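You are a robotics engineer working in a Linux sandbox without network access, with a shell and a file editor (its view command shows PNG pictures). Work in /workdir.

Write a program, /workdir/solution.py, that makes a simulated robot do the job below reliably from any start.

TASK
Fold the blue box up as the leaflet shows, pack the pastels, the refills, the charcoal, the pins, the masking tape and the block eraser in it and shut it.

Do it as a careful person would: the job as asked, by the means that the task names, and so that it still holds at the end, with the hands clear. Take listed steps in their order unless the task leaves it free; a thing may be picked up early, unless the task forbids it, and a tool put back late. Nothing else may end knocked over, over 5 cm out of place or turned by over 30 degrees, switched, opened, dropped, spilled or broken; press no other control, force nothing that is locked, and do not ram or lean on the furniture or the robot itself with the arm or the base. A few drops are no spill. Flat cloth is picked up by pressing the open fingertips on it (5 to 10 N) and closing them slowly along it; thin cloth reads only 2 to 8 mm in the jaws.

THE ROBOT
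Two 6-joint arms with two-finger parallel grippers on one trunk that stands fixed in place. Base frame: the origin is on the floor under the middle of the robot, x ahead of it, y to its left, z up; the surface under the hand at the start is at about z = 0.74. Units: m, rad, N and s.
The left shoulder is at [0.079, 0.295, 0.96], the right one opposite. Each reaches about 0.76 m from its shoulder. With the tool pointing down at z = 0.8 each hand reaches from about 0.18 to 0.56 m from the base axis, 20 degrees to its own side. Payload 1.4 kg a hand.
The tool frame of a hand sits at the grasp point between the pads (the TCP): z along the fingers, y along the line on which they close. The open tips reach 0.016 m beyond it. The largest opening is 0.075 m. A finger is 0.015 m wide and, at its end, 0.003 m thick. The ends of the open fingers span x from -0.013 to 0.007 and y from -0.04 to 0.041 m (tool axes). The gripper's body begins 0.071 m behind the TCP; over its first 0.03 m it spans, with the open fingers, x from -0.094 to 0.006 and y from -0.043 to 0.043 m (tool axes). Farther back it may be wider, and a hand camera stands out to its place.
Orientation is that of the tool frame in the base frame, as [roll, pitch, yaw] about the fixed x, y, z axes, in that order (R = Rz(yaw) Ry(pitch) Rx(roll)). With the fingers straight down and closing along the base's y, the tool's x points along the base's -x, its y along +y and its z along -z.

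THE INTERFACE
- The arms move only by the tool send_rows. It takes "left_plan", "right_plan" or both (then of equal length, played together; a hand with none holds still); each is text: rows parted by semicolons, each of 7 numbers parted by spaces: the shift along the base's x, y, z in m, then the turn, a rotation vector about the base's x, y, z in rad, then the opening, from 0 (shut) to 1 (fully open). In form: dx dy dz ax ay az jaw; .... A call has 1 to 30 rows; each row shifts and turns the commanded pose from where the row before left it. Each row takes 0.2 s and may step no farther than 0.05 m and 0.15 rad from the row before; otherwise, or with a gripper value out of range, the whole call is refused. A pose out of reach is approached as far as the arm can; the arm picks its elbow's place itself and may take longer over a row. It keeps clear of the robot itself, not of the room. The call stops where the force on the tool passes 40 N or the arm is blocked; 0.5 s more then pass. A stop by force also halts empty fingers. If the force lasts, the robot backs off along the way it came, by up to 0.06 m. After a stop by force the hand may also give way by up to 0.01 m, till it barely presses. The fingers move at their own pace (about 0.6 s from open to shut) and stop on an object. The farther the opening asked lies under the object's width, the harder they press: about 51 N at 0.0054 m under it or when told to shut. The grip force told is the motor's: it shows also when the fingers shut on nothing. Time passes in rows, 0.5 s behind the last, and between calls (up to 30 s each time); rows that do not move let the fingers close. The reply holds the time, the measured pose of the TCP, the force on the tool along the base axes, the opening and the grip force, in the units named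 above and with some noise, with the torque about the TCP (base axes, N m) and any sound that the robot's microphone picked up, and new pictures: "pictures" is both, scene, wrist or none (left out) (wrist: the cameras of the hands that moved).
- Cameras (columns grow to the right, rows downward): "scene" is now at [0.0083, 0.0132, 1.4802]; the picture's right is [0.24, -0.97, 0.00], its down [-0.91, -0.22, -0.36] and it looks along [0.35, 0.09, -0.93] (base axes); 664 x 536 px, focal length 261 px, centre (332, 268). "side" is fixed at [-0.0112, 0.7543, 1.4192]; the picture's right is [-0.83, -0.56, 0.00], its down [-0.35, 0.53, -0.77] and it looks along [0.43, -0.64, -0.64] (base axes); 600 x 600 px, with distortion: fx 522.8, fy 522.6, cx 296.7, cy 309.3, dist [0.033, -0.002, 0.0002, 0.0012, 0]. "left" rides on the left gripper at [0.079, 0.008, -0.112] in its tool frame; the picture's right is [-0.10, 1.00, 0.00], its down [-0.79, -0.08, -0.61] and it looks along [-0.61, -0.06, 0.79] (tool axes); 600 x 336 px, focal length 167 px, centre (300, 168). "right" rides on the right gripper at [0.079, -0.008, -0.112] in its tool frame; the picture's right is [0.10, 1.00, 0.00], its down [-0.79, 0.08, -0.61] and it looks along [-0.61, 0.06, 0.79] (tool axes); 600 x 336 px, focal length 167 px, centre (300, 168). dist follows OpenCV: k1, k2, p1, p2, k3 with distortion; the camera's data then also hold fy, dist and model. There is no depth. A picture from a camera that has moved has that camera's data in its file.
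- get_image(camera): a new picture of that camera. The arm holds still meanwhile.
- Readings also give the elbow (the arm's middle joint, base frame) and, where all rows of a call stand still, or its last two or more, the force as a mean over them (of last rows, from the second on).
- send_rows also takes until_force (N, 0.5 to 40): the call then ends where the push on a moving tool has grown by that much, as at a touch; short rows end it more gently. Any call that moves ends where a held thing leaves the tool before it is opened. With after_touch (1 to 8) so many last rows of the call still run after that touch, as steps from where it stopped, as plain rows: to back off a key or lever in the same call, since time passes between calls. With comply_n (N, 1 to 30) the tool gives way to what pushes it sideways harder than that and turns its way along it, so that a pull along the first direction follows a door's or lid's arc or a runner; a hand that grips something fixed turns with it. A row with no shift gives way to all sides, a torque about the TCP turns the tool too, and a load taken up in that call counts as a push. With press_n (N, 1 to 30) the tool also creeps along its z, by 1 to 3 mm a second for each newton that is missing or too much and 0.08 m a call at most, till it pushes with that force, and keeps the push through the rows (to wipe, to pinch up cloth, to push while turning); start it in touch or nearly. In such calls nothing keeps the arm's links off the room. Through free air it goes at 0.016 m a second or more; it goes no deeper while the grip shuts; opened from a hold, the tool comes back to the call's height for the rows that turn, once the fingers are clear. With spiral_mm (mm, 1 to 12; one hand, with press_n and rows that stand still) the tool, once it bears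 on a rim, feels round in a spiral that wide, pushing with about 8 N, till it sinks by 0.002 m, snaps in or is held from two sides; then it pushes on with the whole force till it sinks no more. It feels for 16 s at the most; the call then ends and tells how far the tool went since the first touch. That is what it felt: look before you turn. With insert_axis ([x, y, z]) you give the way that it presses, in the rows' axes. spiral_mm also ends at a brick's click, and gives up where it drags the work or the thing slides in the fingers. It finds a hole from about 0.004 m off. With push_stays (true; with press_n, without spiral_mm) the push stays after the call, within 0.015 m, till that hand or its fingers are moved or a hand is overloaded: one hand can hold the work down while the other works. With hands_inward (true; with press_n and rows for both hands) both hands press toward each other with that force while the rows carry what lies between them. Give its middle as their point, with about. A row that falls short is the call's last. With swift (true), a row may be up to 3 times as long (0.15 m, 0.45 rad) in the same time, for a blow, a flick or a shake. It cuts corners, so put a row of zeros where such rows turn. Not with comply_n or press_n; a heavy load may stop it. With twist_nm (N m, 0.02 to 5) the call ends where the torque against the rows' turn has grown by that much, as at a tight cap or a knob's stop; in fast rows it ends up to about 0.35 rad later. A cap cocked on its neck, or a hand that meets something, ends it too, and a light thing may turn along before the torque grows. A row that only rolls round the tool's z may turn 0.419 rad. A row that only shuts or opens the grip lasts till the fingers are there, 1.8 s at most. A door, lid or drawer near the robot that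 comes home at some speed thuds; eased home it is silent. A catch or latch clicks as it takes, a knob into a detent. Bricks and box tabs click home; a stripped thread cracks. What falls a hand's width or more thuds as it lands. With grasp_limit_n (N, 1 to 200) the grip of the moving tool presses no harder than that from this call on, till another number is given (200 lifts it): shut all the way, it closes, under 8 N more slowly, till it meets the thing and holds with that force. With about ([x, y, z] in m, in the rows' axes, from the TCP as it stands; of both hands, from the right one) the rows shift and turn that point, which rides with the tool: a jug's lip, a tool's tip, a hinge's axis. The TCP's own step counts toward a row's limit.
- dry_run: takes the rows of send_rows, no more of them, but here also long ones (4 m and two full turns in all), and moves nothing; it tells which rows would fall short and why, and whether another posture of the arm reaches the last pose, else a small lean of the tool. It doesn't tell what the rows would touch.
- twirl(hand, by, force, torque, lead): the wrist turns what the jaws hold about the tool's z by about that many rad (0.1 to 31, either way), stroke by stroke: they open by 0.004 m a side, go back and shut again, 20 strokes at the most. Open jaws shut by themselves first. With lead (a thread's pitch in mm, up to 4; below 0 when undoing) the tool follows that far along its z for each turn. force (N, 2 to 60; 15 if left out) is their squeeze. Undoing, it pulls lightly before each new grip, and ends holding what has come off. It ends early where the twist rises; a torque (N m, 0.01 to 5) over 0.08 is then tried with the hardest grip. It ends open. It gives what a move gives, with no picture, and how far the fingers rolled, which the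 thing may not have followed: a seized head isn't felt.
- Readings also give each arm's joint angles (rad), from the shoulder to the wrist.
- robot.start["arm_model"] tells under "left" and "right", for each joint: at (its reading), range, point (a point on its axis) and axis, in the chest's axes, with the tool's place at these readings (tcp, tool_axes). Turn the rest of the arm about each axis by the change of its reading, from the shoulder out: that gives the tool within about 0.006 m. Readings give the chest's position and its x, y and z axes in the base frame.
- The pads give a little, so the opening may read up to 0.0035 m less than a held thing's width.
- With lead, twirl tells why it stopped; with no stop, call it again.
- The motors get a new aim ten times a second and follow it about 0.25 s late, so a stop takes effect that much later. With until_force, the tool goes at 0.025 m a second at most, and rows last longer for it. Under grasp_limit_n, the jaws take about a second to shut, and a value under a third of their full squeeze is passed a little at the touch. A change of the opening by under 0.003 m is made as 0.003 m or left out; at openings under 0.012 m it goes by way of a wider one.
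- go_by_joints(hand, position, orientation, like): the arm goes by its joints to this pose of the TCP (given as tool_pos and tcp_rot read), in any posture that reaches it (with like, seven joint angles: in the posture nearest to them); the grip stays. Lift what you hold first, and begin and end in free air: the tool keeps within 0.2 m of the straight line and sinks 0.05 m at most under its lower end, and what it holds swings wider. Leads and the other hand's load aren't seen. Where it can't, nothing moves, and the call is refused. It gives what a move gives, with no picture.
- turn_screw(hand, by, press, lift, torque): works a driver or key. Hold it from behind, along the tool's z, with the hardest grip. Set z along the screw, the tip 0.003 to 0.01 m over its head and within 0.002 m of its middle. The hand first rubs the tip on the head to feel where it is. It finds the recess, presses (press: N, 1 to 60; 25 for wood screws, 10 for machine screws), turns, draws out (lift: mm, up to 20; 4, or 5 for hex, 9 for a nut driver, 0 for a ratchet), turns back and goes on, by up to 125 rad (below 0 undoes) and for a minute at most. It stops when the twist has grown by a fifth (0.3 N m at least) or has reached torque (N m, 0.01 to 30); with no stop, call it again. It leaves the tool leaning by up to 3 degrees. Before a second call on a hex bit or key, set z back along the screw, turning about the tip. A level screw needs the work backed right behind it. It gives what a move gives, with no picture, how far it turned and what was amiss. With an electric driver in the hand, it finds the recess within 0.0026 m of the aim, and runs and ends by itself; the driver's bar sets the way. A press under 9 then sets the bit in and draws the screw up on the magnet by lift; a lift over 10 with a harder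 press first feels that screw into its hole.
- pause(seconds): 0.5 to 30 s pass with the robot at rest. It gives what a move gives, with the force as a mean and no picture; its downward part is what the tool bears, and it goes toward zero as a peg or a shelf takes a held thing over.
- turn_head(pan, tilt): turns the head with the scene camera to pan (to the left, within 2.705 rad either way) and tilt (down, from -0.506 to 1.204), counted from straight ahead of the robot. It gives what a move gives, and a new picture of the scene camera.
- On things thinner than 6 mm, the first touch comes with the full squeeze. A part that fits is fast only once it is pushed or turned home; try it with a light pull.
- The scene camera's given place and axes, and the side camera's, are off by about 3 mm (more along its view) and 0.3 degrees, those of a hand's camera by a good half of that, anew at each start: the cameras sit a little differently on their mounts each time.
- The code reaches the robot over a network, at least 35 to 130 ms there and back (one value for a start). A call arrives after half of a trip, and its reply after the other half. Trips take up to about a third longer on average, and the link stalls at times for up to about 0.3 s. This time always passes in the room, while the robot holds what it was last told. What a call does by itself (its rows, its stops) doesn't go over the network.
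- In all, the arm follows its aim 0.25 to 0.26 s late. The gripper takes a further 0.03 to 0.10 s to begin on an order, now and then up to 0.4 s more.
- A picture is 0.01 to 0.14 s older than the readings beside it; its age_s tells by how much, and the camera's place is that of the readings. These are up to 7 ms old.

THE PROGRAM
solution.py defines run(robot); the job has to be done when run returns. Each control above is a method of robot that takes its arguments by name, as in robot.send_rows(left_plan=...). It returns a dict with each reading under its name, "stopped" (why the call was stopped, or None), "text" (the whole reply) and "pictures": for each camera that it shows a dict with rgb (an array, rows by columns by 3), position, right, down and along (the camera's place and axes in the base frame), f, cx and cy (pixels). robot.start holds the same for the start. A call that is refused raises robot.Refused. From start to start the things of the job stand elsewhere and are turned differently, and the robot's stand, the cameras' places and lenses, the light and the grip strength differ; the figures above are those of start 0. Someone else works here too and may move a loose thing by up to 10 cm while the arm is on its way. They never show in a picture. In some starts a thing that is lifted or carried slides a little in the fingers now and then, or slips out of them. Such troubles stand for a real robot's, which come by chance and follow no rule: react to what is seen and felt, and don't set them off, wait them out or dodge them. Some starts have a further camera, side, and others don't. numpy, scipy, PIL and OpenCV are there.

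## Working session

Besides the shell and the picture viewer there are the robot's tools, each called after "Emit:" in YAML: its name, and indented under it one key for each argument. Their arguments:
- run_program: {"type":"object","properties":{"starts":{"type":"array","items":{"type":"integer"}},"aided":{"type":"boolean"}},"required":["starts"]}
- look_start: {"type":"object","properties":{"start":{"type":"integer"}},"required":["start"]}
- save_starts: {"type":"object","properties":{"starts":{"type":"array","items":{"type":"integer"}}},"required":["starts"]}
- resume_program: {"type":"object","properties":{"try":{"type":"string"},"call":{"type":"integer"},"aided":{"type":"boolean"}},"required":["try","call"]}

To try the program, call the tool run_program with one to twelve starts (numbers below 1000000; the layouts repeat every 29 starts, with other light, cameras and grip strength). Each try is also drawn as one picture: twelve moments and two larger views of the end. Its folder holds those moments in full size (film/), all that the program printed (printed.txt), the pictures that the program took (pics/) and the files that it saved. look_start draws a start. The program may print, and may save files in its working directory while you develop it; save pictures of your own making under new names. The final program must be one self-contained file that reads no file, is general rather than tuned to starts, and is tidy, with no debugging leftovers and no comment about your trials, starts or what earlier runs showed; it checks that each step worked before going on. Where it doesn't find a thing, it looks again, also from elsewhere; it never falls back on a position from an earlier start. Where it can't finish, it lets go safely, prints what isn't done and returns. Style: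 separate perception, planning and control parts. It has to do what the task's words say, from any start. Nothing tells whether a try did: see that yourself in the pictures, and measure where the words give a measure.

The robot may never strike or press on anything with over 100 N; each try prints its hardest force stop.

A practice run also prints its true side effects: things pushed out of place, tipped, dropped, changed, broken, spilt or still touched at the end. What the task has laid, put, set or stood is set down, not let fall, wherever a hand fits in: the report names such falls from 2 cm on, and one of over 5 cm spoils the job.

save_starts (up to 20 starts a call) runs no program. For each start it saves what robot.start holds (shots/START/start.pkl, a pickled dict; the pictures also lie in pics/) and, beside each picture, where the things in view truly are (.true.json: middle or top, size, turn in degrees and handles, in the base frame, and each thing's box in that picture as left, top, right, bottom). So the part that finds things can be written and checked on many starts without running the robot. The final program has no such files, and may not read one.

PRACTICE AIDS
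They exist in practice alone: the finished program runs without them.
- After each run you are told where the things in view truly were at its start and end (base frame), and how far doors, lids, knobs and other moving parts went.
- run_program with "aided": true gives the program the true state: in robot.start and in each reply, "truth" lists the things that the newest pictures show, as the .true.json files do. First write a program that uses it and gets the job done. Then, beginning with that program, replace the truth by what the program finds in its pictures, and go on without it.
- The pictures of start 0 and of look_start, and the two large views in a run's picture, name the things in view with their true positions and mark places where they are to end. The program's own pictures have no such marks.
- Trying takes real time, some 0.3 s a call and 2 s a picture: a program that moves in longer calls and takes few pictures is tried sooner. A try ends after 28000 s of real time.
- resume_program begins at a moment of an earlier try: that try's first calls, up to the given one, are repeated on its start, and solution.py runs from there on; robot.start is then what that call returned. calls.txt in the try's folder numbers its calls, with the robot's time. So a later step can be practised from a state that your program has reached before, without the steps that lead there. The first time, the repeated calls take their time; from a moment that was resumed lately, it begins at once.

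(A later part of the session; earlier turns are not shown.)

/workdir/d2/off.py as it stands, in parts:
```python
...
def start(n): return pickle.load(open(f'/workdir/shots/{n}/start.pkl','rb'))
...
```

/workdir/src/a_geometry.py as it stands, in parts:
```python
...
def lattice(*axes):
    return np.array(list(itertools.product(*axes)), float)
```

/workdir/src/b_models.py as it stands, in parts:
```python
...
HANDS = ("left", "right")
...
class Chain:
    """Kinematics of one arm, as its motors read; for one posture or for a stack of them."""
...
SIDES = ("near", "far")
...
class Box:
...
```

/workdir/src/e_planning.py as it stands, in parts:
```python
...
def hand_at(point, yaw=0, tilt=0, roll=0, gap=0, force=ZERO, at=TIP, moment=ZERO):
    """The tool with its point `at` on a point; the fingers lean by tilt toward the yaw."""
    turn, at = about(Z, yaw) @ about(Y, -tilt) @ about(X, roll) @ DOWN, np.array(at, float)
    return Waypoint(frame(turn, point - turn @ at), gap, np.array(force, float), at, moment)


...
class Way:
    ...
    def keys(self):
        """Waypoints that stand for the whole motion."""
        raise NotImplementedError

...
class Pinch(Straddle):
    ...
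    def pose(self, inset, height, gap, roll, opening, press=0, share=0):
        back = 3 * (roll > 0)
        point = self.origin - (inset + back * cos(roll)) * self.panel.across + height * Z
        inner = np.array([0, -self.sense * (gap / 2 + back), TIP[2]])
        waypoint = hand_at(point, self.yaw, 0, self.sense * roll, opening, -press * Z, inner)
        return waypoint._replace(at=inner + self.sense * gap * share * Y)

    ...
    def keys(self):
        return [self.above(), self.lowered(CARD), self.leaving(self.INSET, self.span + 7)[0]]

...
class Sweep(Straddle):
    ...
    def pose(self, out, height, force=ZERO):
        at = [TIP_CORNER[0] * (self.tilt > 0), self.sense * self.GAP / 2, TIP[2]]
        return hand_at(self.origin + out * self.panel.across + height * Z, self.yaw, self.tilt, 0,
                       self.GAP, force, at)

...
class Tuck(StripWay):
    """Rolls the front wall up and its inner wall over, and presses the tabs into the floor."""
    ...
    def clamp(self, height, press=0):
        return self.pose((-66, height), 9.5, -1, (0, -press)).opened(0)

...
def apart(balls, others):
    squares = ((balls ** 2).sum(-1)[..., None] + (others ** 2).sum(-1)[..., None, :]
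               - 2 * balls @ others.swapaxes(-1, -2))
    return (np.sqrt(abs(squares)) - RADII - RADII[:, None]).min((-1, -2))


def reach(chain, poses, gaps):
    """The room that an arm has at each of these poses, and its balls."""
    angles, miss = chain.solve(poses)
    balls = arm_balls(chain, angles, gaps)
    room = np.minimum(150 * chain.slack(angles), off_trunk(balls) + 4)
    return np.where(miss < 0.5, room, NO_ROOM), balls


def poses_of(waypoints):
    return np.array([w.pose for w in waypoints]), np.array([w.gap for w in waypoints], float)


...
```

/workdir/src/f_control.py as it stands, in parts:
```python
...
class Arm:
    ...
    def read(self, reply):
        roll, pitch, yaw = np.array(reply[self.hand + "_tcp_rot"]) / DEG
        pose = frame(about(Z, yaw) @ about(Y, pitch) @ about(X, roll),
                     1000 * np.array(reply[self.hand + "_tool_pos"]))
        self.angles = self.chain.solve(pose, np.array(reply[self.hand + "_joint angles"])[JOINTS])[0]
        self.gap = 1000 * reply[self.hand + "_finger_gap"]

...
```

```bash
cd /workdir; ls runs | tail -5; cut -c1-220 runs/061_start5/trace.txt | awk '/STEP 7/{p=1} p' | head -70; grep -n "def crack" -A48 dev/sk.py | cut -c1-220
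```

```text
058_start5
059_start5
060_start5
061_start0
061_start5
#221 STEP 7 lock the front wall
#221 Crack  room 16 hand=right offset=-15 tilt=10 hold -40,100 
#224   see prepare:2018 l 180/206 box 363,-66,2 (err -1.8,0.4,0.5) 
#229   see crack_strip:2080 r 146/152 box 365,-68,1 (err 0.0,-1.6,-0.1) 
#241 STOP crack_strip:2090 stopped in row 18 (right hand): the force on the tool passed its limit at 50 N (the readings are fro
#241 TROUBLE Trouble stopped in row 18 (right hand): the force on the tool passed its limit at 50 N (
#247   see measure:1941 r 135/161 box 365,-63,-2 (err -2.0,-0.0,0.6) fro=60/62 top=26/2 inn=50/3 !nea=79/63 !far=78/62 s0.81 s0.49 s0.50
#250   see measure:1941 r+l 244/281 box 366,-63,-2 (err -0.5,1.2,1.1) fro=56/58 top=7/1 inn=6/3 !far=71/62 s0.92 s0.94 s0.97
#250 => @221 crack_strip () box 366,-63,-2 (err -0.5,1.2,1.1) fro=56/58 top=7/1 inn=6/3 !far=71/62
#250 Crack  room 18 hand=right offset=-15 tilt=10 hold -40,100 
#252   see prepare:2018 l 198/214 box 360,-63,-2 (err -5.5,0.8,0.5) 
#255 TROUBLE Trouble left hand out of reach, approached as far as the arm can
#261   see measure:1941 r 174/187 box 367,-73,1 (err 0.7,-2.1,0.6) fro=55/57 top=-6/1 inn=15/3 s1.00 s1.00 s1.00
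#261 => @250 crack_strip () box 367,-73,1 (err 0.7,-2.1,0.6) fro=55/57 top=-6/1 inn=15/3
#261 Crack  room 18 hand=right offset=-15 tilt=10 hold -40,100 
#264   see prepare:2018 l 209/217 box 363,-71,1 (err -3.1,-0.3,0.8) 
#269   see crack_strip:2080 r 133/166 box 366,-63,0 (err 0.7,7.3,-0.6 tilt 4) 
#288   see measure:1941 r 154/199 box 367,-62,1 (err 1.0,10.9,0.7) fro=47/61 top=27/42 inn=35/1 !nfe=93/87 s0.90 s0.90 s0.86
#288 => @261 crack_strip () box 367,-62,1 (err 1.0,10.9,0.7) fro=47/61 top=27/42 inn=35/1 !nfe=93/87
#288 Crack  room 18 hand=right offset=-15 tilt=10 hold -40,100 
#291   see prepare:2018 l 184/203 box 363,-72,1 (err -3.5,1.4,1.0) 
#296   see crack_strip:2080 r 102/120 box 367,-69,1 (err 2.7,2.3,0.4 tilt 4) 
#315   see measure:1941 r 142/147 box 366,-75,1 (err -1.7,-0.7,0.5) fro=40/47 top=100/33 inn=105/-4 s0.98 s0.97 s0.12
#318   see measure:1941 r+l 274/276 box 366,-75,1 (err -2.4,-1.1,0.1) fro=48/47 top=32/33 inn=-4/-4 s1.00 s1.00 s1.00
#318 => @288 crack_strip () box 366,-75,1 (err -2.4,-1.1,0.1) fro=48/47 top=32/33 inn=-4/-4
#318 Crack  room 18 hand=right offset=-15 tilt=10 hold -40,100 
#320   see prepare:2018 l 205/210 box 365,-74,1 (err -3.0,-0.1,0.2) 
#325   see crack_strip:2080 r 58/61 box 367,-69,1 (err 0.3,4.0,-0.1 tilt 3) 
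#345   see measure:1941 r 283/287 box 367,-75,1 (err -0.5,1.0,0.5) fro=41/46 top=110/34 inn=112/-3 s1.00 s1.00 s0.00
#348   see measure:1941 r+l 372/384 box 367,-80,1 (err 1.8,7.3,1.8) fro=46/44 top=21/34 inn=14/-3 s0.92 s0.87 s0.87
#348 => @318 crack_strip () box 367,-80,1 (err 1.8,7.3,1.8) fro=46/44 top=21/34 inn=14/-3
#348 Crack  room 18 hand=right offset=-15 tilt=10 hold -40,100 
#350   see prepare:2018 l 200/203 box 365,-84,0 (err -0.3,3.0,1.1) 
#355   see crack_strip:2080 r 114/121 box 368,-81,-0 (err 3.5,5.1,1.0 tilt 3) 
#375   see measure:1941 r 220/226 box 367,-90,-0 (err -0.3,-0.8,0.7) fro=30/33 top=1/37 inn=45/1 s1.00 s1.00 s1.00
#375 => @348 crack_strip () box 367,-90,-0 (err -0.3,-0.8,0.7) fro=30/33 top=1/37 inn=45/1
#375 Crack  room 18 hand=right offset=-15 tilt=10 hold -40,100 
#378   see prepare:2018 l 195/197 box 367,-86,0 (err -0.4,2.9,1.2) 
#383   see crack_strip:2080 r 135/150 box 369,-81,-0 (err 3.0,6.2,-0.1 tilt 3) 
#403   see measure:1941 r 203/208 box 368,-92,-0 (err -1.1,-2.3,-0.2) fro=24/29 top=24/37 inn=23/1 s1.00 s1.00 s1.00
#403 => @375 crack_strip () box 368,-92,-0 (err -1.1,-2.3,-0.2) fro=24/29 top=24/37 inn=23/1
#403 Crack  room 14 hand=right offset=-15 tilt=0 hold -40,100 
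#406   see prepare:2018 l 193/198 box 368,-88,0 (err -1.1,1.8,0.2) 
#411   see crack_strip:2080 r 187/204 box 368,-81,-0 (err 0.3,7.7,-0.1 tilt 3) 
#423 STOP crack_strip:2090 stopped in row 17 (right hand): the force on the tool passed its limit at 47 N (the readings are fro
#423 TROUBLE Trouble stopped in row 17 (right hand): the force on the tool passed its limit at 47 N (
#429   see measure:1941 r 212/301 box 364,-81,-1 (err -3.5,11.4,-0.1) fro=40/53 top=-1/38 inn=44/-15 s0.94 s0.94 s0.91
#429 => @403 crack_strip () box 364,-81,-1 (err -3.5,11.4,-0.1) fro=40/53 top=-1/38 inn=44/-15
#429 Crack  room 18 hand=right offset=-15 tilt=10 hold -40,100 
#432   see prepare:2018 l 182/220 box 362,-85,-0 (err -5.1,7.0,0.6) 
#437   see crack_strip:2080 r 52/81 box 368,-82,-1 (err 1.9,7.7,0.0 tilt 6) 
#457   see measure:1941 r 170/181 box 366,-94,-1 (err -2.1,-2.4,0.4) fro=37/40 top=31/37 inn=-3/-15 s0.98 s1.00 s1.00
#457 => @429 crack_strip () box 366,-94,-1 (err -2.1,-2.4,0.4) fro=37/40 top=31/37 inn=-3/-15
121:def crack(g,h='right',u=-15,lap=1.5):
122-    def K(p,Th,gap=2.8,M=0,F=(0,0)):
123-        w=pt(g,[u,*p],0,0,90-Th,0 if gap<3 else gap/75,[0,*F],[-0.0015,(1.4-gap/2)/1e3,0.0165]); w.M=g.box.B[:3,0]*-M; return w
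124-    A=lambda a,r,*x,**k:K(chain(a,r),sum(a),*x,**k); line=lambda a,b,r,M,n=6:[A(x,r,M=M) for x in np.linspace(a,b,n)[1:]]
125-    a0=[g.box.ang[n] for n in('front','top','inner')]; e=chain(a0,44.7); d=min(16,(e[1]-5.5)/np.sin(43*D)); p0=e+d*np.array([np.cos(43*D),-np.sin(43*D)]); deep=lap-6.7
126-    P=[K(p0+[-25,50],43,25),K(p0+[-14,1],43,25),K(p0+[-2,0],43,25),A([8,5,32],41-d,25,F=(1,2)),A([30,6,28],25,25,F=(3,1)),A([55,5,25],20,25,F=(3,0)),A([80,4,24],16,25,F=(3,0)),A([70,2,20],10,20),A([62,2,20],6,14)]
127-    arrange(g,lambda h:P+[A([35,10,100],6),A([35,105,0],deep),A([40,62,0],55,30)],[g.box.ang],[(u,v) for v in(50,100) for u in(0,-40,40)],23,[h])
128-    transit(g,h,P[0]); g.go(**{h:P[1]},hold=1); g.settle(h,n=1); both(g,h,P[2:4],step=0.01); dbg(g,'wedge',[h],[h]); both(g,h,P[4:7],step=0.015); dbg(g,'raised',[h],[h]); g.go(**{h:P[7:]},hold=1)
129-    g.arm[h].jaw=0; g.go(**{h:A([62,2,20],6)},hold=3,grasp_limit_n=200); dbg(g,'grip1',[h],[h])
130-    g.go(**{h:line([62,2,20],[35,10,100],6,0.25,10)},hold=5); dbg(g,'bent1',[h],[h]); g.go(**{h:line([35,10,100],[62,2,12],6,0,8)}); dbg(g,'back',[h],[h])
131-    g.arm[h].jaw=14/75; g.go(**{h:[A([62,2,8],6,14)]*3+[A([62,0,0],deep,14)]},hold=1); g.settle(h,n=2,tol=0.0006)
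132-    g.arm[h].jaw=0; g.go(**{h:A([62,0,0],deep)},hold=4); dbg(g,'grip2',[h],[h])
133-    g.go(**{h:line([62,0,0],[55,40,0],deep,0.35)+line([55,40,0],[32,110,0],deep,0.3,9)},hold=15); dbg(g,'bent2',[h],[h])
134-    g.go(**{h:line([32,110,0],[42,65,0],deep,0.05,5)}); g.arm[h].jaw=0.5; g.go(**{h:[A([42,65,0],deep,25).but(jaw=0.5)]*3+[A([42,65,0],60,25).but(jaw=0.5)]}); dbg(g,'end',[],[h,'scene'])
135-def options(name,p,out,L,width,tilts=(0,)):
136-    return [Crease(name,p,out,L,h,(out+s*90+180)%360-180,t,width) for t in tilts for h in HANDS for s in(1,-1)]
137-def room(g,h,ws):
138-    Q=[reach(g,h,w.G) for w in ws]
139-    return -99 if any(q is None for q in Q) else min(min(100*slack(g.kin[h],q),off_body(balls_at(g.kin[h],q,w.jaw))) for q,w in zip(Q,ws))
140-def turn_up(g,name,p,out,L,width,cmd,spots,wait=5):
141-    sc,c=max(((room(g,c.h,[straddle(g,c,10,70,75,0,1),straddle(g,c,7,2.8,52,-3,0.7),straddle(g,c,7,2.8,46,44,0.7)]),c) for c in options(name,p,out,L,width)),key=lambda x:x[0])
142-    print('  pinch by',c.h,c.yaw,'%.0f'%sc); release(g); transit(g,c.h,straddle(g,c,10,70,75,0,1)); lift(g,c,name,12); th0=g.box.ang[name]
143-    work=lambda c:[pad(g,c,x,z,0.6) for x,z in((L+14,60),(L+14,3),(0,L-11),(-L+11,10))]
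144-    C={h:max((c for c in options(name,p,out,L,width,(0,12,25)) if c.h==h),key=lambda c:min(room(g,h,work(c)),12)-0.1*c.tilt) for h in HANDS}
145-    h=arrange(g,lambda h:work(C[h]),[{**g.box.ang,name:a} for a in(th0,90,140)],spots,23); c=C[h]; print('  sweep by',c.h,c.yaw,c.tilt)
146-    transit(g,h,work(c)[0]); sweep(g,c,th0,stages=(cmd,),wait=wait)
147-    if MOCK: g.box.ang[name]=0.6*(cmd-10)
148-    else: g.box.ang[name]=tru(g,TN[name])
149-
150-def dirn(a): return np.array([np.cos(a*D),np.sin(a*D)])
151-def rear(b,l,d,f=0,r=0,out=0):
152-    """point (v,z): d along the lid, then r along the flap, out off its outer face"""
153-    return np.array([74.1,1.4])+47.1*dirn(b)+d*dirn(b+l)+r*dirn(b+l+f)+out*dirn(b+l+f-90)
154-def raise_back(g,h='left',u=-10,tilt=25):
155-    f0=g.box.ang['flap']
156-    def K(b,r=21,gap=0,F=0): f=min(f0,f0-b*0.35,80-b*0.7); return pt(g,[u,*rear(b,0,138,f,r)],0,tilt,b+f-90,gap/75,[0,*F*dirn(b+90)])
157-    def U(b,off=0,F=0): a=max(b,48); return pt(g,[u,*rear(b,0,138,out=1.4)-22*dirn(a)+off*dirn(a-90)],0,tilt,-58,0,[0,*F*dirn(b+90)],[0,-0.003,0.0165])
158-    up=[K(b,F=1.3) for b in np.linspace(0,50,8)[1:]]; P=[K(0,75,30),K(0,21,30)]; out=[K(24,21,30),K(24,65,30)]
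159-    arrange(g,lambda h:P+up[::2]+out+[U(20,15),U(92)],[{**g.box.ang,'back':92,'lid':10}],[(u,v) for v in(0,20) for u in(0,-40,40)],20,[h])
160-    transit(g,h,P[0]); g.go(**{h:P[1]},hold=1); g.settle(h,n=1); g.arm[h].jaw=0; g.go(**{h:K(0)},hold=4,grasp_limit_n=25); dbg(g,'grip',[h],[h])
161-    g.go(**{h:up},hold=3); dbg(g,'up',[h],[h,'scene']); g.go(**{h:[K(b) for b in(41,32,24)]})
162-    g.arm[h].jaw=0.4; g.go(**{h:[out[0]]*3+out[1:]+[U(22,30).but((0,25,45)),U(22,30)]},grasp_limit_n=200); dbg(g,'end',[h],[h,'scene'])
163-    g.go(**{h:[U(b,0,1.3) for b in np.linspace(22,94,10)]},hold=15); dbg(g,'up2',[h],[h,'scene']); g.go(**{h:[U(b) for b in(80,65,50)]+[U(48,25),U(48,25).but((0,30,30))]}); dbg(g,'end',[],[h,'scene'])
164-def shut(g,u=-5,tilt=0):
165-    b0,l0,f0=[g.box.ang[n] for n in('back','lid','flap')]
166-    def L(b,l,F=0,a=0,off=12,F2=0,out=0):
167-        p=rear(b,l,np.interp(l,[30,60],[48,56]),out=1.4+out); e=np.array([75.5+off,32])-p; rho=min(66,-np.arctan2(e[1],e[0])/D) if b==90 else 66; gap=min(75,np.hypot(*e) if b==90 else (p[1]-36)/0.92)
168-        if b==90 and gap==75: rho=min(66,np.arccos(e[0]/75)/D)
169-        w=pt(g,[u,*p],0,tilt,-rho,gap/75,[0,*F*dirn(90+b+l+a)],[0,-(gap/2+np.interp(b+l+rho,[170,185],[3,0]))/1e3,0.0165]); w.F=w.F+g.box.B[:3,1]*-F2; return w
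```

```bash
cd /workdir; ls dev; for d in runs/0[2-5]*; do n=$(grep -c -i "top\|wt=\|iw=" $d/printed.txt 2>/dev/null); [ "$n" != 0 ] && echo -n "$(basename $d):$n "; done; echo; grep -n "^def " dev/sk.py | cut -c1-120
```

```text
base.py
base0.py
e1.py
e10.py
e11.py
e12.py
e13.py
e14.py
e15.py
e16.py
e17.py
e18.py
e19.py
e2.py
e20.py
e21.py
e22.py
e23.py
e24.py
e25.py
e26.py
e27.py
e28.py
e29.py
e3.py
e30.py
e31.py
e32.py
e33.py
e4.py
e5.py
e6.py
e7.py
e8.py
e9.py
est.py
mk.sh
mock.py
mont.py
off.py
plan.py
rig.py
sk.py
view.py
vis.py
023_start5:5 024_start5:2 025_start5:2 026_start5:2 027_start5:9 031_start5:9 033_start5:7 034_start5:5 035_start5:5 036_start5:8 037_start5:3 038_start5:10 039_start5:3 040_start5:5 041_start5:6 042_start5:6 043_start5:4 044_start5:7 045_start5:7 046_start5:2 047_start5:3 048_start5:8 049_start5:5 051_start5:1 052_start5:2 053_start5:1 054_start5:1 055_start5:2 056_start5:2 057_start5:1 058_start5:3 059_start5:3 
4:def straddle(g,c,d,z,gap,roll,jaw,press=0,share=0):
7:def inner(g,c):
9:def stroke(g,c,th,top):
25:def hold(g,h,p,F=14,tilt=20,yaw=None,first=True):
28:def unhold(g,h,dz=80):
32:def sync(g,cams,tag='cal',move=0.005):
39:def pinch(g,c,th=0,top=44,n=9,P=20,lim=12,d=7,share=0.45):
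48:def pad(g,c,x,z,jaw=0.5,F=(0,0,0),roll=0):
50:def arc(g,c,th,jaw=1):
54:def reenter(robot,path,n):
58:def moment(width,th,rest): return width*np.interp(th,[45,86,120,160],[1.7,1.25,1.0,0.9])*np.clip((th-rest)/25,0,1)
59:def both(g,h,ws,**k):
61:def sweep(g,c,th0,N=5,stages=(160,),jaw=0.6,wait=0):
74:def ear(g,side,which,stages=(146,),tip=16):
90:def lift(g,c,n,need=10):
96:def strip(a,name,r):
99:def two(g,u,tilt,L,gap,rho,F): return pt(g,[u,*L],0,tilt,rho,gap/75,[0,*F],[0,gap/2e3,0.0165])
100:def tuck(g,h='right',u=-8,tilt=10):
117:def chain(a,r):
121:def crack(g,h='right',u=-15,lap=1.5):
135:def options(name,p,out,L,width,tilts=(0,)):
137:def room(g,h,ws):
140:def turn_up(g,name,p,out,L,width,cmd,spots,wait=5):
150:def dirn(a): return np.array([np.cos(a*D),np.sin(a*D)])
151:def rear(b,l,d,f=0,r=0,out=0):
154:def raise_back(g,h='left',u=-10,tilt=25):
164:def shut(g,u=-5,tilt=0):
```

```bash
cd /workdir; for r in 023 027 031 033 036 038 040 041 042 044 045 048 049; do echo "== $r"; grep -i "top\|wt=\|iw=" runs/${r}_start5/printed.txt | cut -c1-190 | head -6; done
```

```text
== 023
#80 rolled |r -1,-118,1.2 -1,-154,30.1 F-1,-2,17 g46.5/0 |box 385,-101,742 y0 t0 wall_top=2 inner_wall=-1
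#82 rest |box 387,-94,742 y0 t0 inner_wall=-1 wall_top=2
   STOP 106 stopped in row 3 (left hand): the force on the tool passed its limit at 40 N (the readings []
    raise Stop(r['stopped'] or short)
<run_path>.Stop: stopped in row 3 (left hand): the force on the tool passed its limit at 40 N (the readings are from after the stop); the commanded pose is now the measured one
== 027
#135 look box 377.8 -102.9 0.9 top=-1 inner=13 flap=9 near=14 far=5 r141/246
#139 touch |r -140,-49,5.6 -95,-49,5.7 F-8,-2,4 g45.4/1 |box 378,-106,741 y1 t0 left_side=11 wall_top=-1
#141 arc50 |r -126,-50,31.6 -81,-50,31.9 F-4,1,-6 g45.4/2 |box 379,-107,741 y1 t0 left_side=46 wall_top=-1
#143 arc120 |r -73,-51,37.0 -27,-50,38.2 F-9,0,1 g45.4/3 |box 380,-108,741 y1 t0 left_side=123 wall_top=-1 inner_wall=14
#145 arc150 |r -61,-51,25.9 -16,-51,26.7 F-6,-2,20 g45.4/2 |box 380,-108,741 y1 t0 left_front_ear=-22 left_side=145 left_back_ear=-22 wall_top=-1 inner_wall=14
#147 arc178 |r -63,-52,11.3 -17,-52,11.2 F-1,-3,31 g45.1/0 |box 380,-108,741 y1 t0 left_front_ear=-79 left_side=162 left_back_ear=-79 wall_top=-1 inner_wall=14
== 031
#134 ear146 |r 95,-65,36.5 F1,-13,6 g0.0/43 |box 373,-104,743 y0 t1 right_front_ear=25 back_wall=2 right_side=104 front_wall=-5 right_back_ear=-5 left_back_ear=-4 wall_top=2 left_side=83
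#136 end |box 373,-105,741 y0 t0 right_front_ear=9 left_back_ear=-4 right_back_ear=-5 left_side=83 wall_top=1 right_side=83
#181 rolled |r 1,-124,2.4 1,-157,32.9 F-2,-6,12 g44.8/5 |box 379,-106,742 y-2 t0 inner_wall=39 wall_top=12 right_front_ear=10 right_side=71 left_side=83 right_back_ear=84
#197 roll3 |r -1,-141,46.3 F2,-6,-7 g0.0/38 |box 379,-101,743 y-2 t2 inner_wall=48 wall_top=16 back_wall=2 front_wall=2 right_back_ear=84 left_side=83 left_back_ear=2
#200 roll6 |r 16,-114,38.4 23,-139,17.3 F-2,-29,14 g33.9/0 |box 387,-85,741 y4 t0 inner_wall=66 wall_top=12 front_wall=2 right_back_ear=84 left_side=83 left_back_ear=2
#203 roll8 |r 24,-97,35.8 29,-128,25.7 F2,-30,11 g33.0/0 |box 389,-73,741 y6 t0 inner_wall=71 wall_top=11 front_wall=2 right_back_ear=84 left_side=83 left_back_ear=2
== 033
#240 rolled |r 3,-128,8.6 1,-151,31.5 F-1,-2,21 g33.0/9 |box 385,-92,741 y-1 t0 inner_wall=51 wall_top=8 right_front_ear=101 right_side=87 right_back_ear=83
#242 rest |box 385,-92,741 y-1 t0 inner_wall=21 wall_top=-0 right_front_ear=78 right_side=84
#256 roll3 |r 1,-133,54.3 F2,-3,-6 g0.0/37 |box 385,-92,741 y-1 t0 inner_wall=37 wall_top=8 front_wall=25
#262 roll8 |r 2,-48,58.2 6,-77,39.1 F-1,-8,3 g35.0/0 |box 385,-92,741 y-1 t0 wall_top=13 inner_wall=37 front_wall=105 right_front_ear=150 left_front_ear=150
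#265 roll10 |r 2,-25,46.7 4,-55,36.4 F-4,-7,11 g31.1/6 |box 385,-92,741 y-1 t0 wall_top=20 inner_wall=47 front_wall=118 right_front_ear=158 left_front_ear=157
#268 roll13 |r 2,-36,36.8 2,-45,35.5 F0,-8,27 g9.5/48 |box 385,-92,741 y-1 t0 wall_top=-0 inner_wall=110 front_wall=128 right_front_ear=166 left_front_ear=166
== 036
#288 tuck2 |r -9,-55,53.0 -8,-95,51.3 F-4,-2,6 g39.8/0 |box 385,-92,741 y-1 t0 inner_wall=93 wall_top=17 front_wall=72 left_front_ear=87 right_back_ear=83 left_back_ear=84 right_front_ear=87
#291 tuck3 |r -9,-51,42.7 -8,-85,42.5 F-5,-2,5 g34.7/0 |box 385,-92,741 y-1 t0 wall_top=19 inner_wall=104 front_wall=80 left_front_ear=89 right_front_ear=89
#294 tuck4 |r -8,-51,32.0 -8,-81,31.9 F-1,0,5 g30.8/0 |box 385,-92,741 y-1 t0 wall_top=22 inner_wall=116 front_wall=86
#297 tuck5 |r -8,-54,26.0 -8,-76,25.8 F0,-1,7 g22.1/2 |box 385,-92,741 y-1 t0 inner_wall=126 wall_top=24 front_wall=90 left_front_ear=90 right_front_ear=90
#300 tuck6 |r -9,-58,24.9 -9,-74,24.8 F-6,-4,13 g15.7/20 |box 385,-92,741 y-1 t0 wall_top=35
#303 tuck7 |r -9,-65,23.1 -8,-73,23.1 F0,-1,10 g8.4/42 |box 385,-92,741 y-1 t0 wall_top=56 inner_wall=123
== 038
#52 rolled |r -1,-122,4.5 -1,-152,31.8 F-2,-6,9 g40.3/10 |box 388,-103,741 y0 t0 inner_wall=36 wall_top=11
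#54 rest |box 388,-101,742 y0 t0 inner_wall=12 wall_top=-0
MARK top0 call 57 t 59
#68 rolled |r 0,-121,3.3 0,-151,30.9 F-1,-5,11 g40.9/9 |box 389,-95,742 y0 t0 inner_wall=47 wall_top=10
#70 rest |box 389,-93,742 y0 t0 inner_wall=19 wall_top=-1
MARK top1 call 73 t 74
== 040
#110 crack15 |r -15,-90,47.3 -15,-92,47.1 F-3,-0,4 g2.2/56 |box 388,-106,741 y0 t0 wall_top=8 front_wall=72
#113 crack40 |r -15,-93,45.9 -15,-95,46.3 F-2,-0,7 g2.5/56 |box 388,-106,741 y0 t0 inner_wall=12 wall_top=21 front_wall=68
#116 crack70 |r -16,-104,40.1 -16,-106,41.3 F-4,-1,4 g2.5/56 |box 388,-106,741 y0 t0 wall_top=56 front_wall=52
#119 crack105 |r -16,-110,32.5 -16,-112,34.4 F-5,-3,4 g2.5/56 |box 388,-106,741 y0 t0 wall_top=91 front_wall=39
#124 end |box 388,-106,741 y0 t0 inner_wall=18 wall_top=42 front_wall=58
== 041
#138 tuck1 |r -6,-49,68.9 -4,-98,60.2 F-5,-3,2 g49.8/0 |box 388,-106,741 y0 t0 inner_wall=23 wall_top=52 front_wall=80
#141 tuck2 |r -5,-37,48.3 -4,-87,44.2 F-3,-0,3 g49.8/0 |box 388,-106,741 y0 t0 wall_top=68 inner_wall=31 front_wall=90
#144 tuck3 |r -5,-34,32.0 -5,-76,31.7 F-4,-1,4 g42.0/1 |box 388,-106,741 y0 t0 wall_top=79 inner_wall=36 front_wall=98
#147 tuck4 |r -5,-42,21.2 -5,-72,20.7 F3,3,8 g30.2/3 |box 388,-106,741 y0 t0 wall_top=92 inner_wall=42 front_wall=105
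   STOP 148 stopped in row 1 (right hand): the held thing left the tool; the commanded pose is now the []
Stop stopped in row 1 (right hand): the held thing left the tool; the commanded pose 
== 042
#138 tuck3 |r -6,-40,33.1 -6,-82,33.0 F-5,-2,3 g42.8/0 |box 387,-106,741 y0 t0 wall_top=83 inner_wall=38 front_wall=92
#141 tuck4 |r -6,-46,22.1 -6,-79,22.0 F-4,1,4 g33.0/1 |box 387,-106,741 y0 t0 wall_top=97 inner_wall=43 front_wall=96
#144 tuck5 |r -6,-50,19.3 -6,-75,19.0 F-2,1,9 g25.5/3 |box 388,-106,741 y0 t0 wall_top=102 inner_wall=46 front_wall=95
#147 tuck6 |r -8,-53,18.8 -7,-74,18.4 F0,-3,16 g21.3/28 |box 388,-106,741 y0 t0 inner_wall=47 wall_top=107 front_wall=90
#150 tuck7 |r -8,-53,18.8 -7,-74,18.4 F-2,-6,16 g20.7/52 |box 388,-106,741 y0 t0 inner_wall=51 wall_top=104
#153 end |box 388,-106,741 y0 t0 inner_wall=25 wall_top=60 front_wall=76
== 044
#255 wedge |r -12,-130,44.2 -12,-147,26.3 F4,-3,-4 g25.2/0 |box 385,-92,745 y-1 t2 inner_wall=28 left_back_ear=84 wall_top=4 back_wall=2 front_wall=4 left_front_ear=84
#260 grip1 |r -14,-101,57.2 F4,1,1 g2.0/56 |box 385,-92,744 y0 t2 inner_wall=23 wall_top=2 front_wall=58 back_wall=2 left_front_ear=84 right_front_ear=80
#262 bent1 |r -15,-112,38.9 -15,-113,40.7 F-5,-2,4 g2.2/55 |box 386,-93,741 y-1 t0 inner_wall=92 wall_top=11 front_wall=41 back_wall=-0 right_front_ear=78
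#264 back |r -15,-109,54.5 -15,-111,54.1 F4,-2,-0 g2.2/56 |box 385,-94,746 y-1 t3 inner_wall=30 wall_top=-1 front_wall=46 back_wall=3
#269 grip2 |r -15,-90,45.8 -15,-92,44.7 F-7,-6,9 g2.2/57 |box 386,-94,741 y-1 t0 inner_wall=-4 wall_top=-6 front_wall=68 back_wall=-0 right_front_ear=83
#272 bent2 |r -17,-111,29.5 -17,-112,31.4 F5,1,11 g2.5/57 |box 385,-94,741 y-1 t0 inner_wall=11 wall_top=94 front_wall=39 right_front_ear=80
== 045
#290 tuck2 |r -6,-47,58.6 -4,-91,50.6 F-6,-2,4 g45.1/0 |box 382,-94,741 y-2 t0 inner_wall=36 wall_top=73 front_wall=33 left_front_ear=84 left_back_ear=84 right_back_ear=83 right_front_ear=78
#293 tuck3 |r -6,-49,41.2 -5,-97,38.2 F-3,-2,4 g48.2/0 |box 383,-94,741 y-2 t0 inner_wall=45 front_wall=17 wall_top=82 right_front_ear=83
#296 tuck4 |r -6,-55,25.9 -5,-93,27.3 F-4,-2,5 g37.5/1 |box 383,-94,741 y-2 t0 inner_wall=56 front_wall=12 wall_top=94 left_front_ear=90 right_front_ear=90
#299 tuck5 |r -6,-58,18.6 -6,-90,21.0 F-2,-5,5 g31.9/1 |box 383,-94,741 y-2 t0 inner_wall=57 front_wall=14 wall_top=106 left_front_ear=97 right_front_ear=97
#302 tuck6 |r -5,-57,12.6 -5,-89,16.0 F-3,-5,5 g31.9/2 |box 383,-94,741 y-2 t0 front_wall=11 wall_top=116
#308 tuck8 |r -5,-75,9.4 F1,1,2 g0.0/43 |box 383,-94,741 y-2 t0 inner_wall=64 front_wall=16 wall_top=117 left_front_ear=98 right_front_ear=98
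== 048
#292 tuck3 |r -7,-20,87.6 2,-75,37.5 F5,-6,-3 g75.0/0 |box 382,-94,741 y-2 t0 inner_wall=17 wall_top=50 front_wall=85 right_back_ear=83 left_back_ear=84 left_front_ear=90 right_front_ear=96
#295 tuck4 |r -6,-35,71.6 1,-71,36.9 F0,-3,5 g50.7/1 |box 382,-94,741 y-2 t0 wall_top=47 front_wall=91 left_front_ear=98 right_front_ear=103
#298 tuck5 |r -5,-31,57.6 -0,-72,34.2 F-1,-5,2 g47.6/0 |box 383,-94,741 y-2 t0 wall_top=43 inner_wall=42
#301 tuck6 |r -4,-36,36.2 -3,-75,27.3 F-4,-4,5 g39.8/1 |box 383,-94,741 y-2 t0 wall_top=69 inner_wall=50 front_wall=88 left_front_ear=92 right_front_ear=92
#304 tuck7 |r -4,-44,22.8 -4,-75,22.4 F-3,-2,4 g30.2/1 |box 383,-94,741 y-2 t0 inner_wall=53 wall_top=90 front_wall=89
#310 tuck9 |r -4,-66,22.6 -4,-75,22.8 F5,2,4 g8.7/37 |box 383,-94,741 y-2 t0 wall_top=69 inner_wall=111 front_wall=90 left_front_ear=90
== 049
#332 raised |r -5,-19,85.2 4,-75,35.9 F5,-4,-5 g75.0/1 |box 383,-94,741 y-2 t0 wall_top=49 inner_wall=58 front_wall=87 right_back_ear=83 left_back_ear=84 left_front_ear=90 right_front_ear=90
#335 over |r 0,-44,29.5 0,-74,29.5 F-1,-3,14 g29.7/4 |box 383,-94,741 y-2 t0 wall_top=46 inner_wall=91 front_wall=91 left_front_ear=93 right_front_ear=93
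#338 shut |r 0,-65,27.0 0,-74,27.2 F3,-1,12 g8.4/45 |box 383,-94,741 y-2 t0 wall_top=62 inner_wall=118 left_front_ear=90 right_front_ear=90
#344 down |r -2,-67,11.2 -2,-76,11.4 F1,-1,24 g9.5/16 |box 383,-94,741 y-2 t0 inner_wall=98 wall_top=82
#347 end |box 383,-94,741 y-2 t0 wall_top=81 front_wall=90
```

```bash
cd /workdir; for r in 035 036 037; do echo "== $r"; cut -c1-200 runs/${r}_start5/printed.txt | tail -14; done; echo; cut -c1-200 runs/049_start5/printed.txt | tail -12
```

```text
== 035
#51 rolled |r -0,-127,2.7 -1,-151,24.3 F-3,-3,12 g32.2/0 |box 387,-107,742 y0 t0 wall_top=-1 inner_wall=13
#53 rest |box 387,-105,742 y0 t0 
MARK inner call 56 t 59
  arrange right 27 [(0, 35), -74, 42]
#67 roll7 |r -2,-50,87.7 1,-87,72.6 F-2,-1,1 g39.8/0 |box 387,-105,741 y0 t0 inner_wall=24 wall_top=7 front_wall=93
#70 roll8 |r -3,-40,70.2 -2,-85,61.1 F-4,-2,3 g45.9/0 |box 387,-105,741 y0 t0 inner_wall=22 wall_top=5 front_wall=110
#73 roll9 |r -4,-38,53.3 -4,-87,49.2 F-4,-1,2 g49.0/0 |box 387,-105,741 y0 t0 wall_top=4 inner_wall=19 front_wall=124
#76 roll10 |r -3,-36,39.8 -2,-80,37.4 F-2,0,5 g43.1/0 |box 387,-105,741 y0 t0 front_wall=138 inner_wall=16
#79 roll11 |r -1,-40,30.9 -1,-72,30.3 F-5,-3,12 g32.2/0 |box 387,-105,741 y0 t0 wall_top=2 front_wall=141
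#82 roll12 |r -2,-41,27.8 -2,-61,26.2 F-3,-3,27 g20.2/0 |box 387,-105,741 y0 t0 front_wall=142
#85 roll13 |r -3,-43,27.0 -3,-55,25.8 F-2,0,29 g12.3/1 |box 388,-105,741 y0 t0 
#88 roll14 |r -0,-57,20.0 F-1,-0,10 g0.0/40 |box 388,-105,741 y0 t0 front_wall=139
#91 end |box 388,-105,741 y0 t0 front_wall=100
MARK front call 94 t 101
== 036
  arrange right 27 [(0, 35), -97, 42]
#288 tuck2 |r -9,-55,53.0 -8,-95,51.3 F-4,-2,6 g39.8/0 |box 385,-92,741 y-1 t0 inner_wall=93 wall_top=17 front_wall=72 left_front_ear=87 right_back_ear=83 left_back_ear=84 right_front_ear=87
#291 tuck3 |r -9,-51,42.7 -8,-85,42.5 F-5,-2,5 g34.7/0 |box 385,-92,741 y-1 t0 wall_top=19 inner_wall=104 front_wall=80 left_front_ear=89 right_front_ear=89
#294 tuck4 |r -8,-51,32.0 -8,-81,31.9 F-1,0,5 g30.8/0 |box 385,-92,741 y-1 t0 wall_top=22 inner_wall=116 front_wall=86
#297 tuck5 |r -8,-54,26.0 -8,-76,25.8 F0,-1,7 g22.1/2 |box 385,-92,741 y-1 t0 inner_wall=126 wall_top=24 front_wall=90 left_front_ear=90 right_front_ear=90
#300 tuck6 |r -9,-58,24.9 -9,-74,24.8 F-6,-4,13 g15.7/20 |box 385,-92,741 y-1 t0 wall_top=35
#303 tuck7 |r -9,-65,23.1 -8,-73,23.1 F0,-1,10 g8.4/42 |box 385,-92,741 y-1 t0 wall_top=56 inner_wall=123
#306 down |r -11,-68,20.0 -11,-77,20.1 F-1,-1,27 g8.1/41 |box 385,-92,741 y-1 t0 wall_top=58 inner_wall=121
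#309 end |box 386,-92,741 y0 t0 inner_wall=72 wall_top=29 front_wall=52 left_front_ear=84 right_side=83
MARK front call 312 t 451
== 037
#225 pinch |r -9,-117,0.6 -9,-175,-1.3 F-1,-4,18 g58.2/14 |box 372,-108,742 y-1 t0 left_front_ear=84 right_front_ear=78 left_side=83 right_side=83
#227 rolled |r -10,-118,7.9 -12,-136,24.1 F2,1,6 g24.4/0 |box 381,-99,742 y-1 t0 right_front_ear=87 right_side=92 left_back_ear=84
#229 rest |box 381,-99,742 y-1 t0 right_front_ear=78 right_side=84
MARK top0 call 232 t 362
#241 pinch |r -9,-119,0.4 -9,-175,-1.4 F4,-2,15 g56.8/13 |box 381,-101,742 y-1 t0 
#243 rolled |r -10,-119,7.4 -11,-135,21.5 F-0,2,12 g21.3/0 |box 392,-90,742 y-2 t0 right_front_ear=82 right_side=92
#245 rest |box 393,-89,742 y-2 t0 right_front_ear=78 right_side=84
MARK top1 call 248 t 377
#256 pinch |r -11,-121,0.2 -11,-176,-1.7 F5,-1,15 g54.9/9 |box 393,-92,742 y-2 t0 
#258 rolled |r -10,-123,2.0 -12,-143,19.4 F-6,-4,7 g26.3/0 |box 398,-83,741 y-2 t0 inner_wall=9 right_front_ear=108 right_side=87
#260 rest |box 400,-76,741 y-2 t0 right_front_ear=78 right_side=84
MARK top2 call 263 t 391

  arrange right 25 [(0, 50), -94, 42]
#332 raised |r -5,-19,85.2 4,-75,35.9 F5,-4,-5 g75.0/1 |box 383,-94,741 y-2 t0 wall_top=49 inner_wall=58 front_wall=87 right_back_ear=83 left_back_ear=84 left_front_ear=90 right_front_ear=90
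#335 over |r 0,-44,29.5 0,-74,29.5 F-1,-3,14 g29.7/4 |box 383,-94,741 y-2 t0 wall_top=46 inner_wall=91 front_wall=91 left_front_ear=93 right_front_ear=93
#338 shut |r 0,-65,27.0 0,-74,27.2 F3,-1,12 g8.4/45 |box 383,-94,741 y-2 t0 wall_top=62 inner_wall=118 left_front_ear=90 right_front_ear=90
#341 light |r -0,-65,27.3 0,-74,27.4 F6,-0,10 g8.7/19 |box 383,-94,741 y-2 t0 
   SOUND 342 heard click, click
#344 down |r -2,-67,11.2 -2,-76,11.4 F1,-1,24 g9.5/16 |box 383,-94,741 y-2 t0 inner_wall=98 wall_top=82
#347 end |box 383,-94,741 y-2 t0 wall_top=81 front_wall=90
MARK front call 350 t 516
```

```bash
cd /workdir; cat d2/off.py; cat d2/mock.py | cut -c1-200; cat d2/all.sh
```

```text
import glob,json,pickle,sys,time,os
for _f in sorted(glob.glob('/workdir/src/[a-z]_*.py')): exec(compile(open(_f).read(),_f,'exec'))
np.set_printoptions(precision=2,suppress=True,linewidth=200)
def start(n): return pickle.load(open(f'/workdir/shots/{n}/start.pkl','rb'))
def truth(n):
    o={}
    for f in glob.glob(f'/workdir/shots/{n}/pics/*.true.json'):
        j=json.load(open(f)); j=j if isinstance(j,list) else next(v for v in j.values() if isinstance(v,list))
        for t in j: o[t['name']]=t
    return o
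def start_view(n,cam='scene'):
    st=start(n); ch={h:Chain(st,h) for h in HANDS}; b=Belief(ch)
    post={h:(np.array(st[h+'_joint angles'])[JOINTS],75) for h in HANDS}
    return View(cam,st['pictures'][cam],b,post),b
def sheet(ims,cols,path='/workdir/tmp/a.png'):
    ims=list(ims)
    while len(ims)%cols: ims.append(0*ims[0])
    cv2.imwrite(path,np.vstack([np.hstack(ims[i:i+cols]) for i in range(0,len(ims),cols)]))
# mock.py [first-last step] starts... : planning with ideal arms and no vision
exec(open('/workdir/d2/off.py').read())
import traceback
Arm.PLAY=np.zeros(6); Arm.STIFFNESS=Arm.STIFFNESS*1e9; Belief.ARM_MEAN=Belief.ARM_MEAN*0
V=os.environ.get('V'); LOG=[]; TIGHT={}
def _play(s,tracks,dwell,**k):
    s.n=getattr(s,'n',0)+1; cell=CELL[0]
    fr=[f for f in traceback.extract_stack() if 'skills' in f.filename or 'job' in f.filename]; loc='%s:%d'%(fr[-1].name,fr[-1].lineno) if fr else 'lib'
    Q={h:np.array([p[0] for p in tracks[h]]) if h in tracks else s.arms[h].angles[None] for h in HANDS}
    G={h:np.array([p[1] for p in tracks[h]],float) if h in tracks else np.array([s.arms[h].gap],float) for h in HANDS}
    B={h:arm_balls(s.belief.chains[h],Q[h],G[h]) for h in HANDS}; s.t=getattr(s,'t',0)+0.6+0.2*(max(map(len,Q.values()))+dwell)
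    def note(k,v,lim):
        if v<lim and v<TIGHT.get((loc,k),99): TIGHT[loc,k]=v
    note('arms',apart(B['left'],B['right']).min(),12)
    for h in tracks:
        ch=s.belief.chains[h]; note('body',off_trunk(B[h]).min(),6); note('joint',100*ch.slack(Q[h]).min(),3)
        if 'close_lid' not in loc: P=apply(invert(cell.box.pose)@ch.forward(Q[h])[0],HAND_BODY); note('hull',min(off_card(P,slabs([cell.box.angles])).min(),P[...,2].min()-5),5)
        a=s.arms[h]; a.angles=a.wanted=a.expected=a.aimed=a.commanded=Q[h][-1]; a.opening=G[h][-1]; a.gap=max(G[h][-1],9); a.wrench=tracks[h][-1][2]
        if 'pinch' in loc and G[h][-1]==0: a.gap=46
Rig._play=_play
Workcell.look=lambda s,*a,**k:None
def measure(s,ranges):
    L=s.planner.lookouts(ranges,s.hand_cameras); _,h,w=L[0]; s.park(OTHER[h]); s.travel({h:w})
    if V: print('   lookout',[(round(float(x[0]),1),x[1][0]) for x in L])
    if 'inner' in ranges and len(ranges)==1: s.belief.expect_angles({'inner':21},1)
    for n in ranges:
        if n in SIDES or 'wing' in n:
            if s.box.angles[n]>50: s.belief.expect_angles({n:86},1)
Workcell.measure=measure
def mock_ground(n,box):
    v,b=start_view(n); g=survey_ground(v,box); m=np.ones(g.distance.shape,np.uint8); T=truth(n)
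    for k,t in T.items():
        if k.endswith('pad'):
            P=lattice((-.5,.5),(-.5,.5))[[0,1,3,2]]*t['size'][:2]@about(Z,t['yaw'])[:2,:2].T*1e3+np.array(t['centre'][:2])*1e3
            cv2.fillPoly(m,[np.rint((P-(MAP_X[0],MAP_Y[0]))/4)[:,::-1].astype(np.int32)],0)
    for k,items in(('felt',('pastels','charcoal','masking tape')),('cork',('refills','pins','block eraser'))):
        if k+' pad' not in T:
            C=np.array([T[i]['centre'][:2] for i in items if i in T])*1e3; y=T[next(i for i in items if i in T)]['yaw']
            if len(C)==3:
                e=np.linalg.svd(C-C.mean(0))[2]; P=lattice((-130,130),(-58,58))[[0,1,3,2]]@e+C.mean(0)
                cv2.fillPoly(m,[np.rint((P-(MAP_X[0],MAP_Y[0]))/4)[:,::-1].astype(np.int32)],0)
            else: print('no',k,'pad',n)
    g.distance=4*(cv2.distanceTransform(m,cv2.DIST_L2,5)-0.5); return g
_arr=Planner.arrange
def arrange(s,ways,*a,**k):
    t0=time.time(); p=_arr(s,ways,*a,**k); w=p.way
    d=type(ways[0]).__name__[:5]+' '+''.join(x[0] for x in getattr(ways[0],'name','').split())
    if p.grip: LOG.append('%s>%.0f,%.0f,%.0f'%(d,p.box.x,p.box.y,p.box.yaw))
    elif p.room<10: LOG.append('%s!%.0f'%(d,p.room))
    if V: print(d,'room %.0f score %.0f'%(p.room,p.score),w and {k:v for k,v in vars(w).items() if k in('hand','offset','sense','tilt','first')},p.hold and apply(p.hold.pose,TIP_CORNER).round(),'%.1fs
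    return p
Planner.arrange=arrange
def attempt(cell,ranges,skill,*a): skill(cell,*a); cell.unhold(); cell.measure(ranges)
class Fake: pass
CELL=[0]; exec(os.environ.get('X',''))
for n in map(int,sys.argv[1:]):
    t0=time.time(); LOG.clear(); TIGHT.clear(); r=Fake(); r.start=start(n); c=CELL[0]=Workcell(r); t=truth(n)['blue box']
    c.belief.expect_place((t['centre'][0]*1e3,t['centre'][1]*1e3,t['yaw']),1); c.ground=mock_ground(n,c.box); b0=c.box
    for h in HANDS:
        v,b=start_view(n,h); c.hand_cameras[h]=(replace(v.told,pose=invert(b.chains[h].forward(c.rig.arms[h].angles)[0])@v.told.pose),v.free)
    try:
        c.rig.swing({h:[c.rig.readings_for(h,PARKED[h].pose)] for h in HANDS},PARKED)
        for st in STEPS:
            if not st[1](c,*st[2:]): LOG.append('FALSE '+st[0]); break
    except Trouble as e: LOG.append('TROUBLE %s %s'%(st[0],e))
    print(n,'(%.0f,%.0f,%.0f)'%(b0.x,b0.y,b0.yaw),'; '.join(LOG),'|',' '.join('%s %s %.0f'%(*k,v) for k,v in TIGHT.items()),'| %d calls %.0fs cpu %.0f'%(c.rig.n,c.rig.t,time.time()-t0),flush=True)
export OMP_NUM_THREADS=1 OPENBLAS_NUM_THREADS=1; cd /workdir
python3 d2/mock.py $(seq 0 2 28) > tmp/m0.txt 2>&1 & python3 d2/mock.py $(seq 1 2 28) > tmp/m1.txt 2>&1; wait; cat tmp/m0.txt tmp/m1.txt | sort -n
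```

```bash
cd /workdir; export OMP_NUM_THREADS=1 OPENBLAS_NUM_THREADS=1; cat > tmp/s1.py <<'E'
exec(open('/workdir/d2/off.py').read())
st=start(5); ch={h:Chain(st,h) for h in HANDS}
ang={'near':84,'far':84,'front':90,'top':56,'inner':123,**{f'{s} {e} ear':88 for s in SIDES for e in('front','back')}}
for place in[(375,-75,0),(400,-20,0),(375,-130,0)]:
  box=Box(*place,ang); res=[]
  for uc in(-50,-8,25,50):
    for tc in(0,10,20):
      c=Tuck('right',0,(38,0,60),uc,tc); rr=min(reach(ch['right'],box.pose@poses_of(c.keys())[0],poses_of(c.keys())[1])[0]); 
      rb=reach(ch['right'],box.pose@c.clamp(22).pose[None],9)[1]
      L=lattice(np.arange(-80,81,20),range(-150,151,15),(-10,0,10,20,30),(-45,-30,-15,0,15,30,45))
      W=[hand_at([u,-69,53],y,t,r,0) for u,y,t,r in L]; P=poses_of(W)[0]
      ex=P[:,:3,0]; ok=(abs(ex[:,2])<0.36)&(abs(ex[:,1])>0.6)
      room,b=reach(ch['left'],box.pose@P[ok],0); ap=apart(b,rb)-6; s=np.minimum(room,ap); k=s.argmax(); res.append((round(float(min(s[k],rr))),round(float(rr)),uc,tc,L[ok][k].astype(int).tolist()))
  print(place); [print('  ',r) for r in sorted(res)[::-1][:5]]
E
python3 tmp/s1.py
```

```text
(375, -75, 0)
   (39, 74, 50, 0, [-80, -90, 20, 30])
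   (22, 112, 50, 10, [-80, -105, -10, 30])
   (22, 83, 25, 0, [-60, -75, 20, 45])
   (18, 28, -50, 20, [80, 60, -10, -15])
   (16, 118, 25, 10, [-40, 45, -10, -45])
(400, -20, 0)
   (43, 49, 50, 0, [-60, -75, 20, 45])
   (30, 92, 50, 10, [-80, -75, 0, 45])
   (30, 62, 25, 0, [-80, -75, 0, 45])
   (21, 53, -50, 20, [80, 60, -10, -15])
   (18, 101, 25, 10, [-80, -75, -10, 45])
(375, -130, 0)
   (39, 81, 50, 0, [-80, -90, 20, 30])
   (22, 116, 50, 10, [-60, -75, 20, 45])
   (22, 90, 25, 0, [-60, -75, 20, 45])
   (16, 118, 25, 10, [-40, 45, -10, -45])
   (15, 99, -8, 0, [-80, -135, 20, 45])
```

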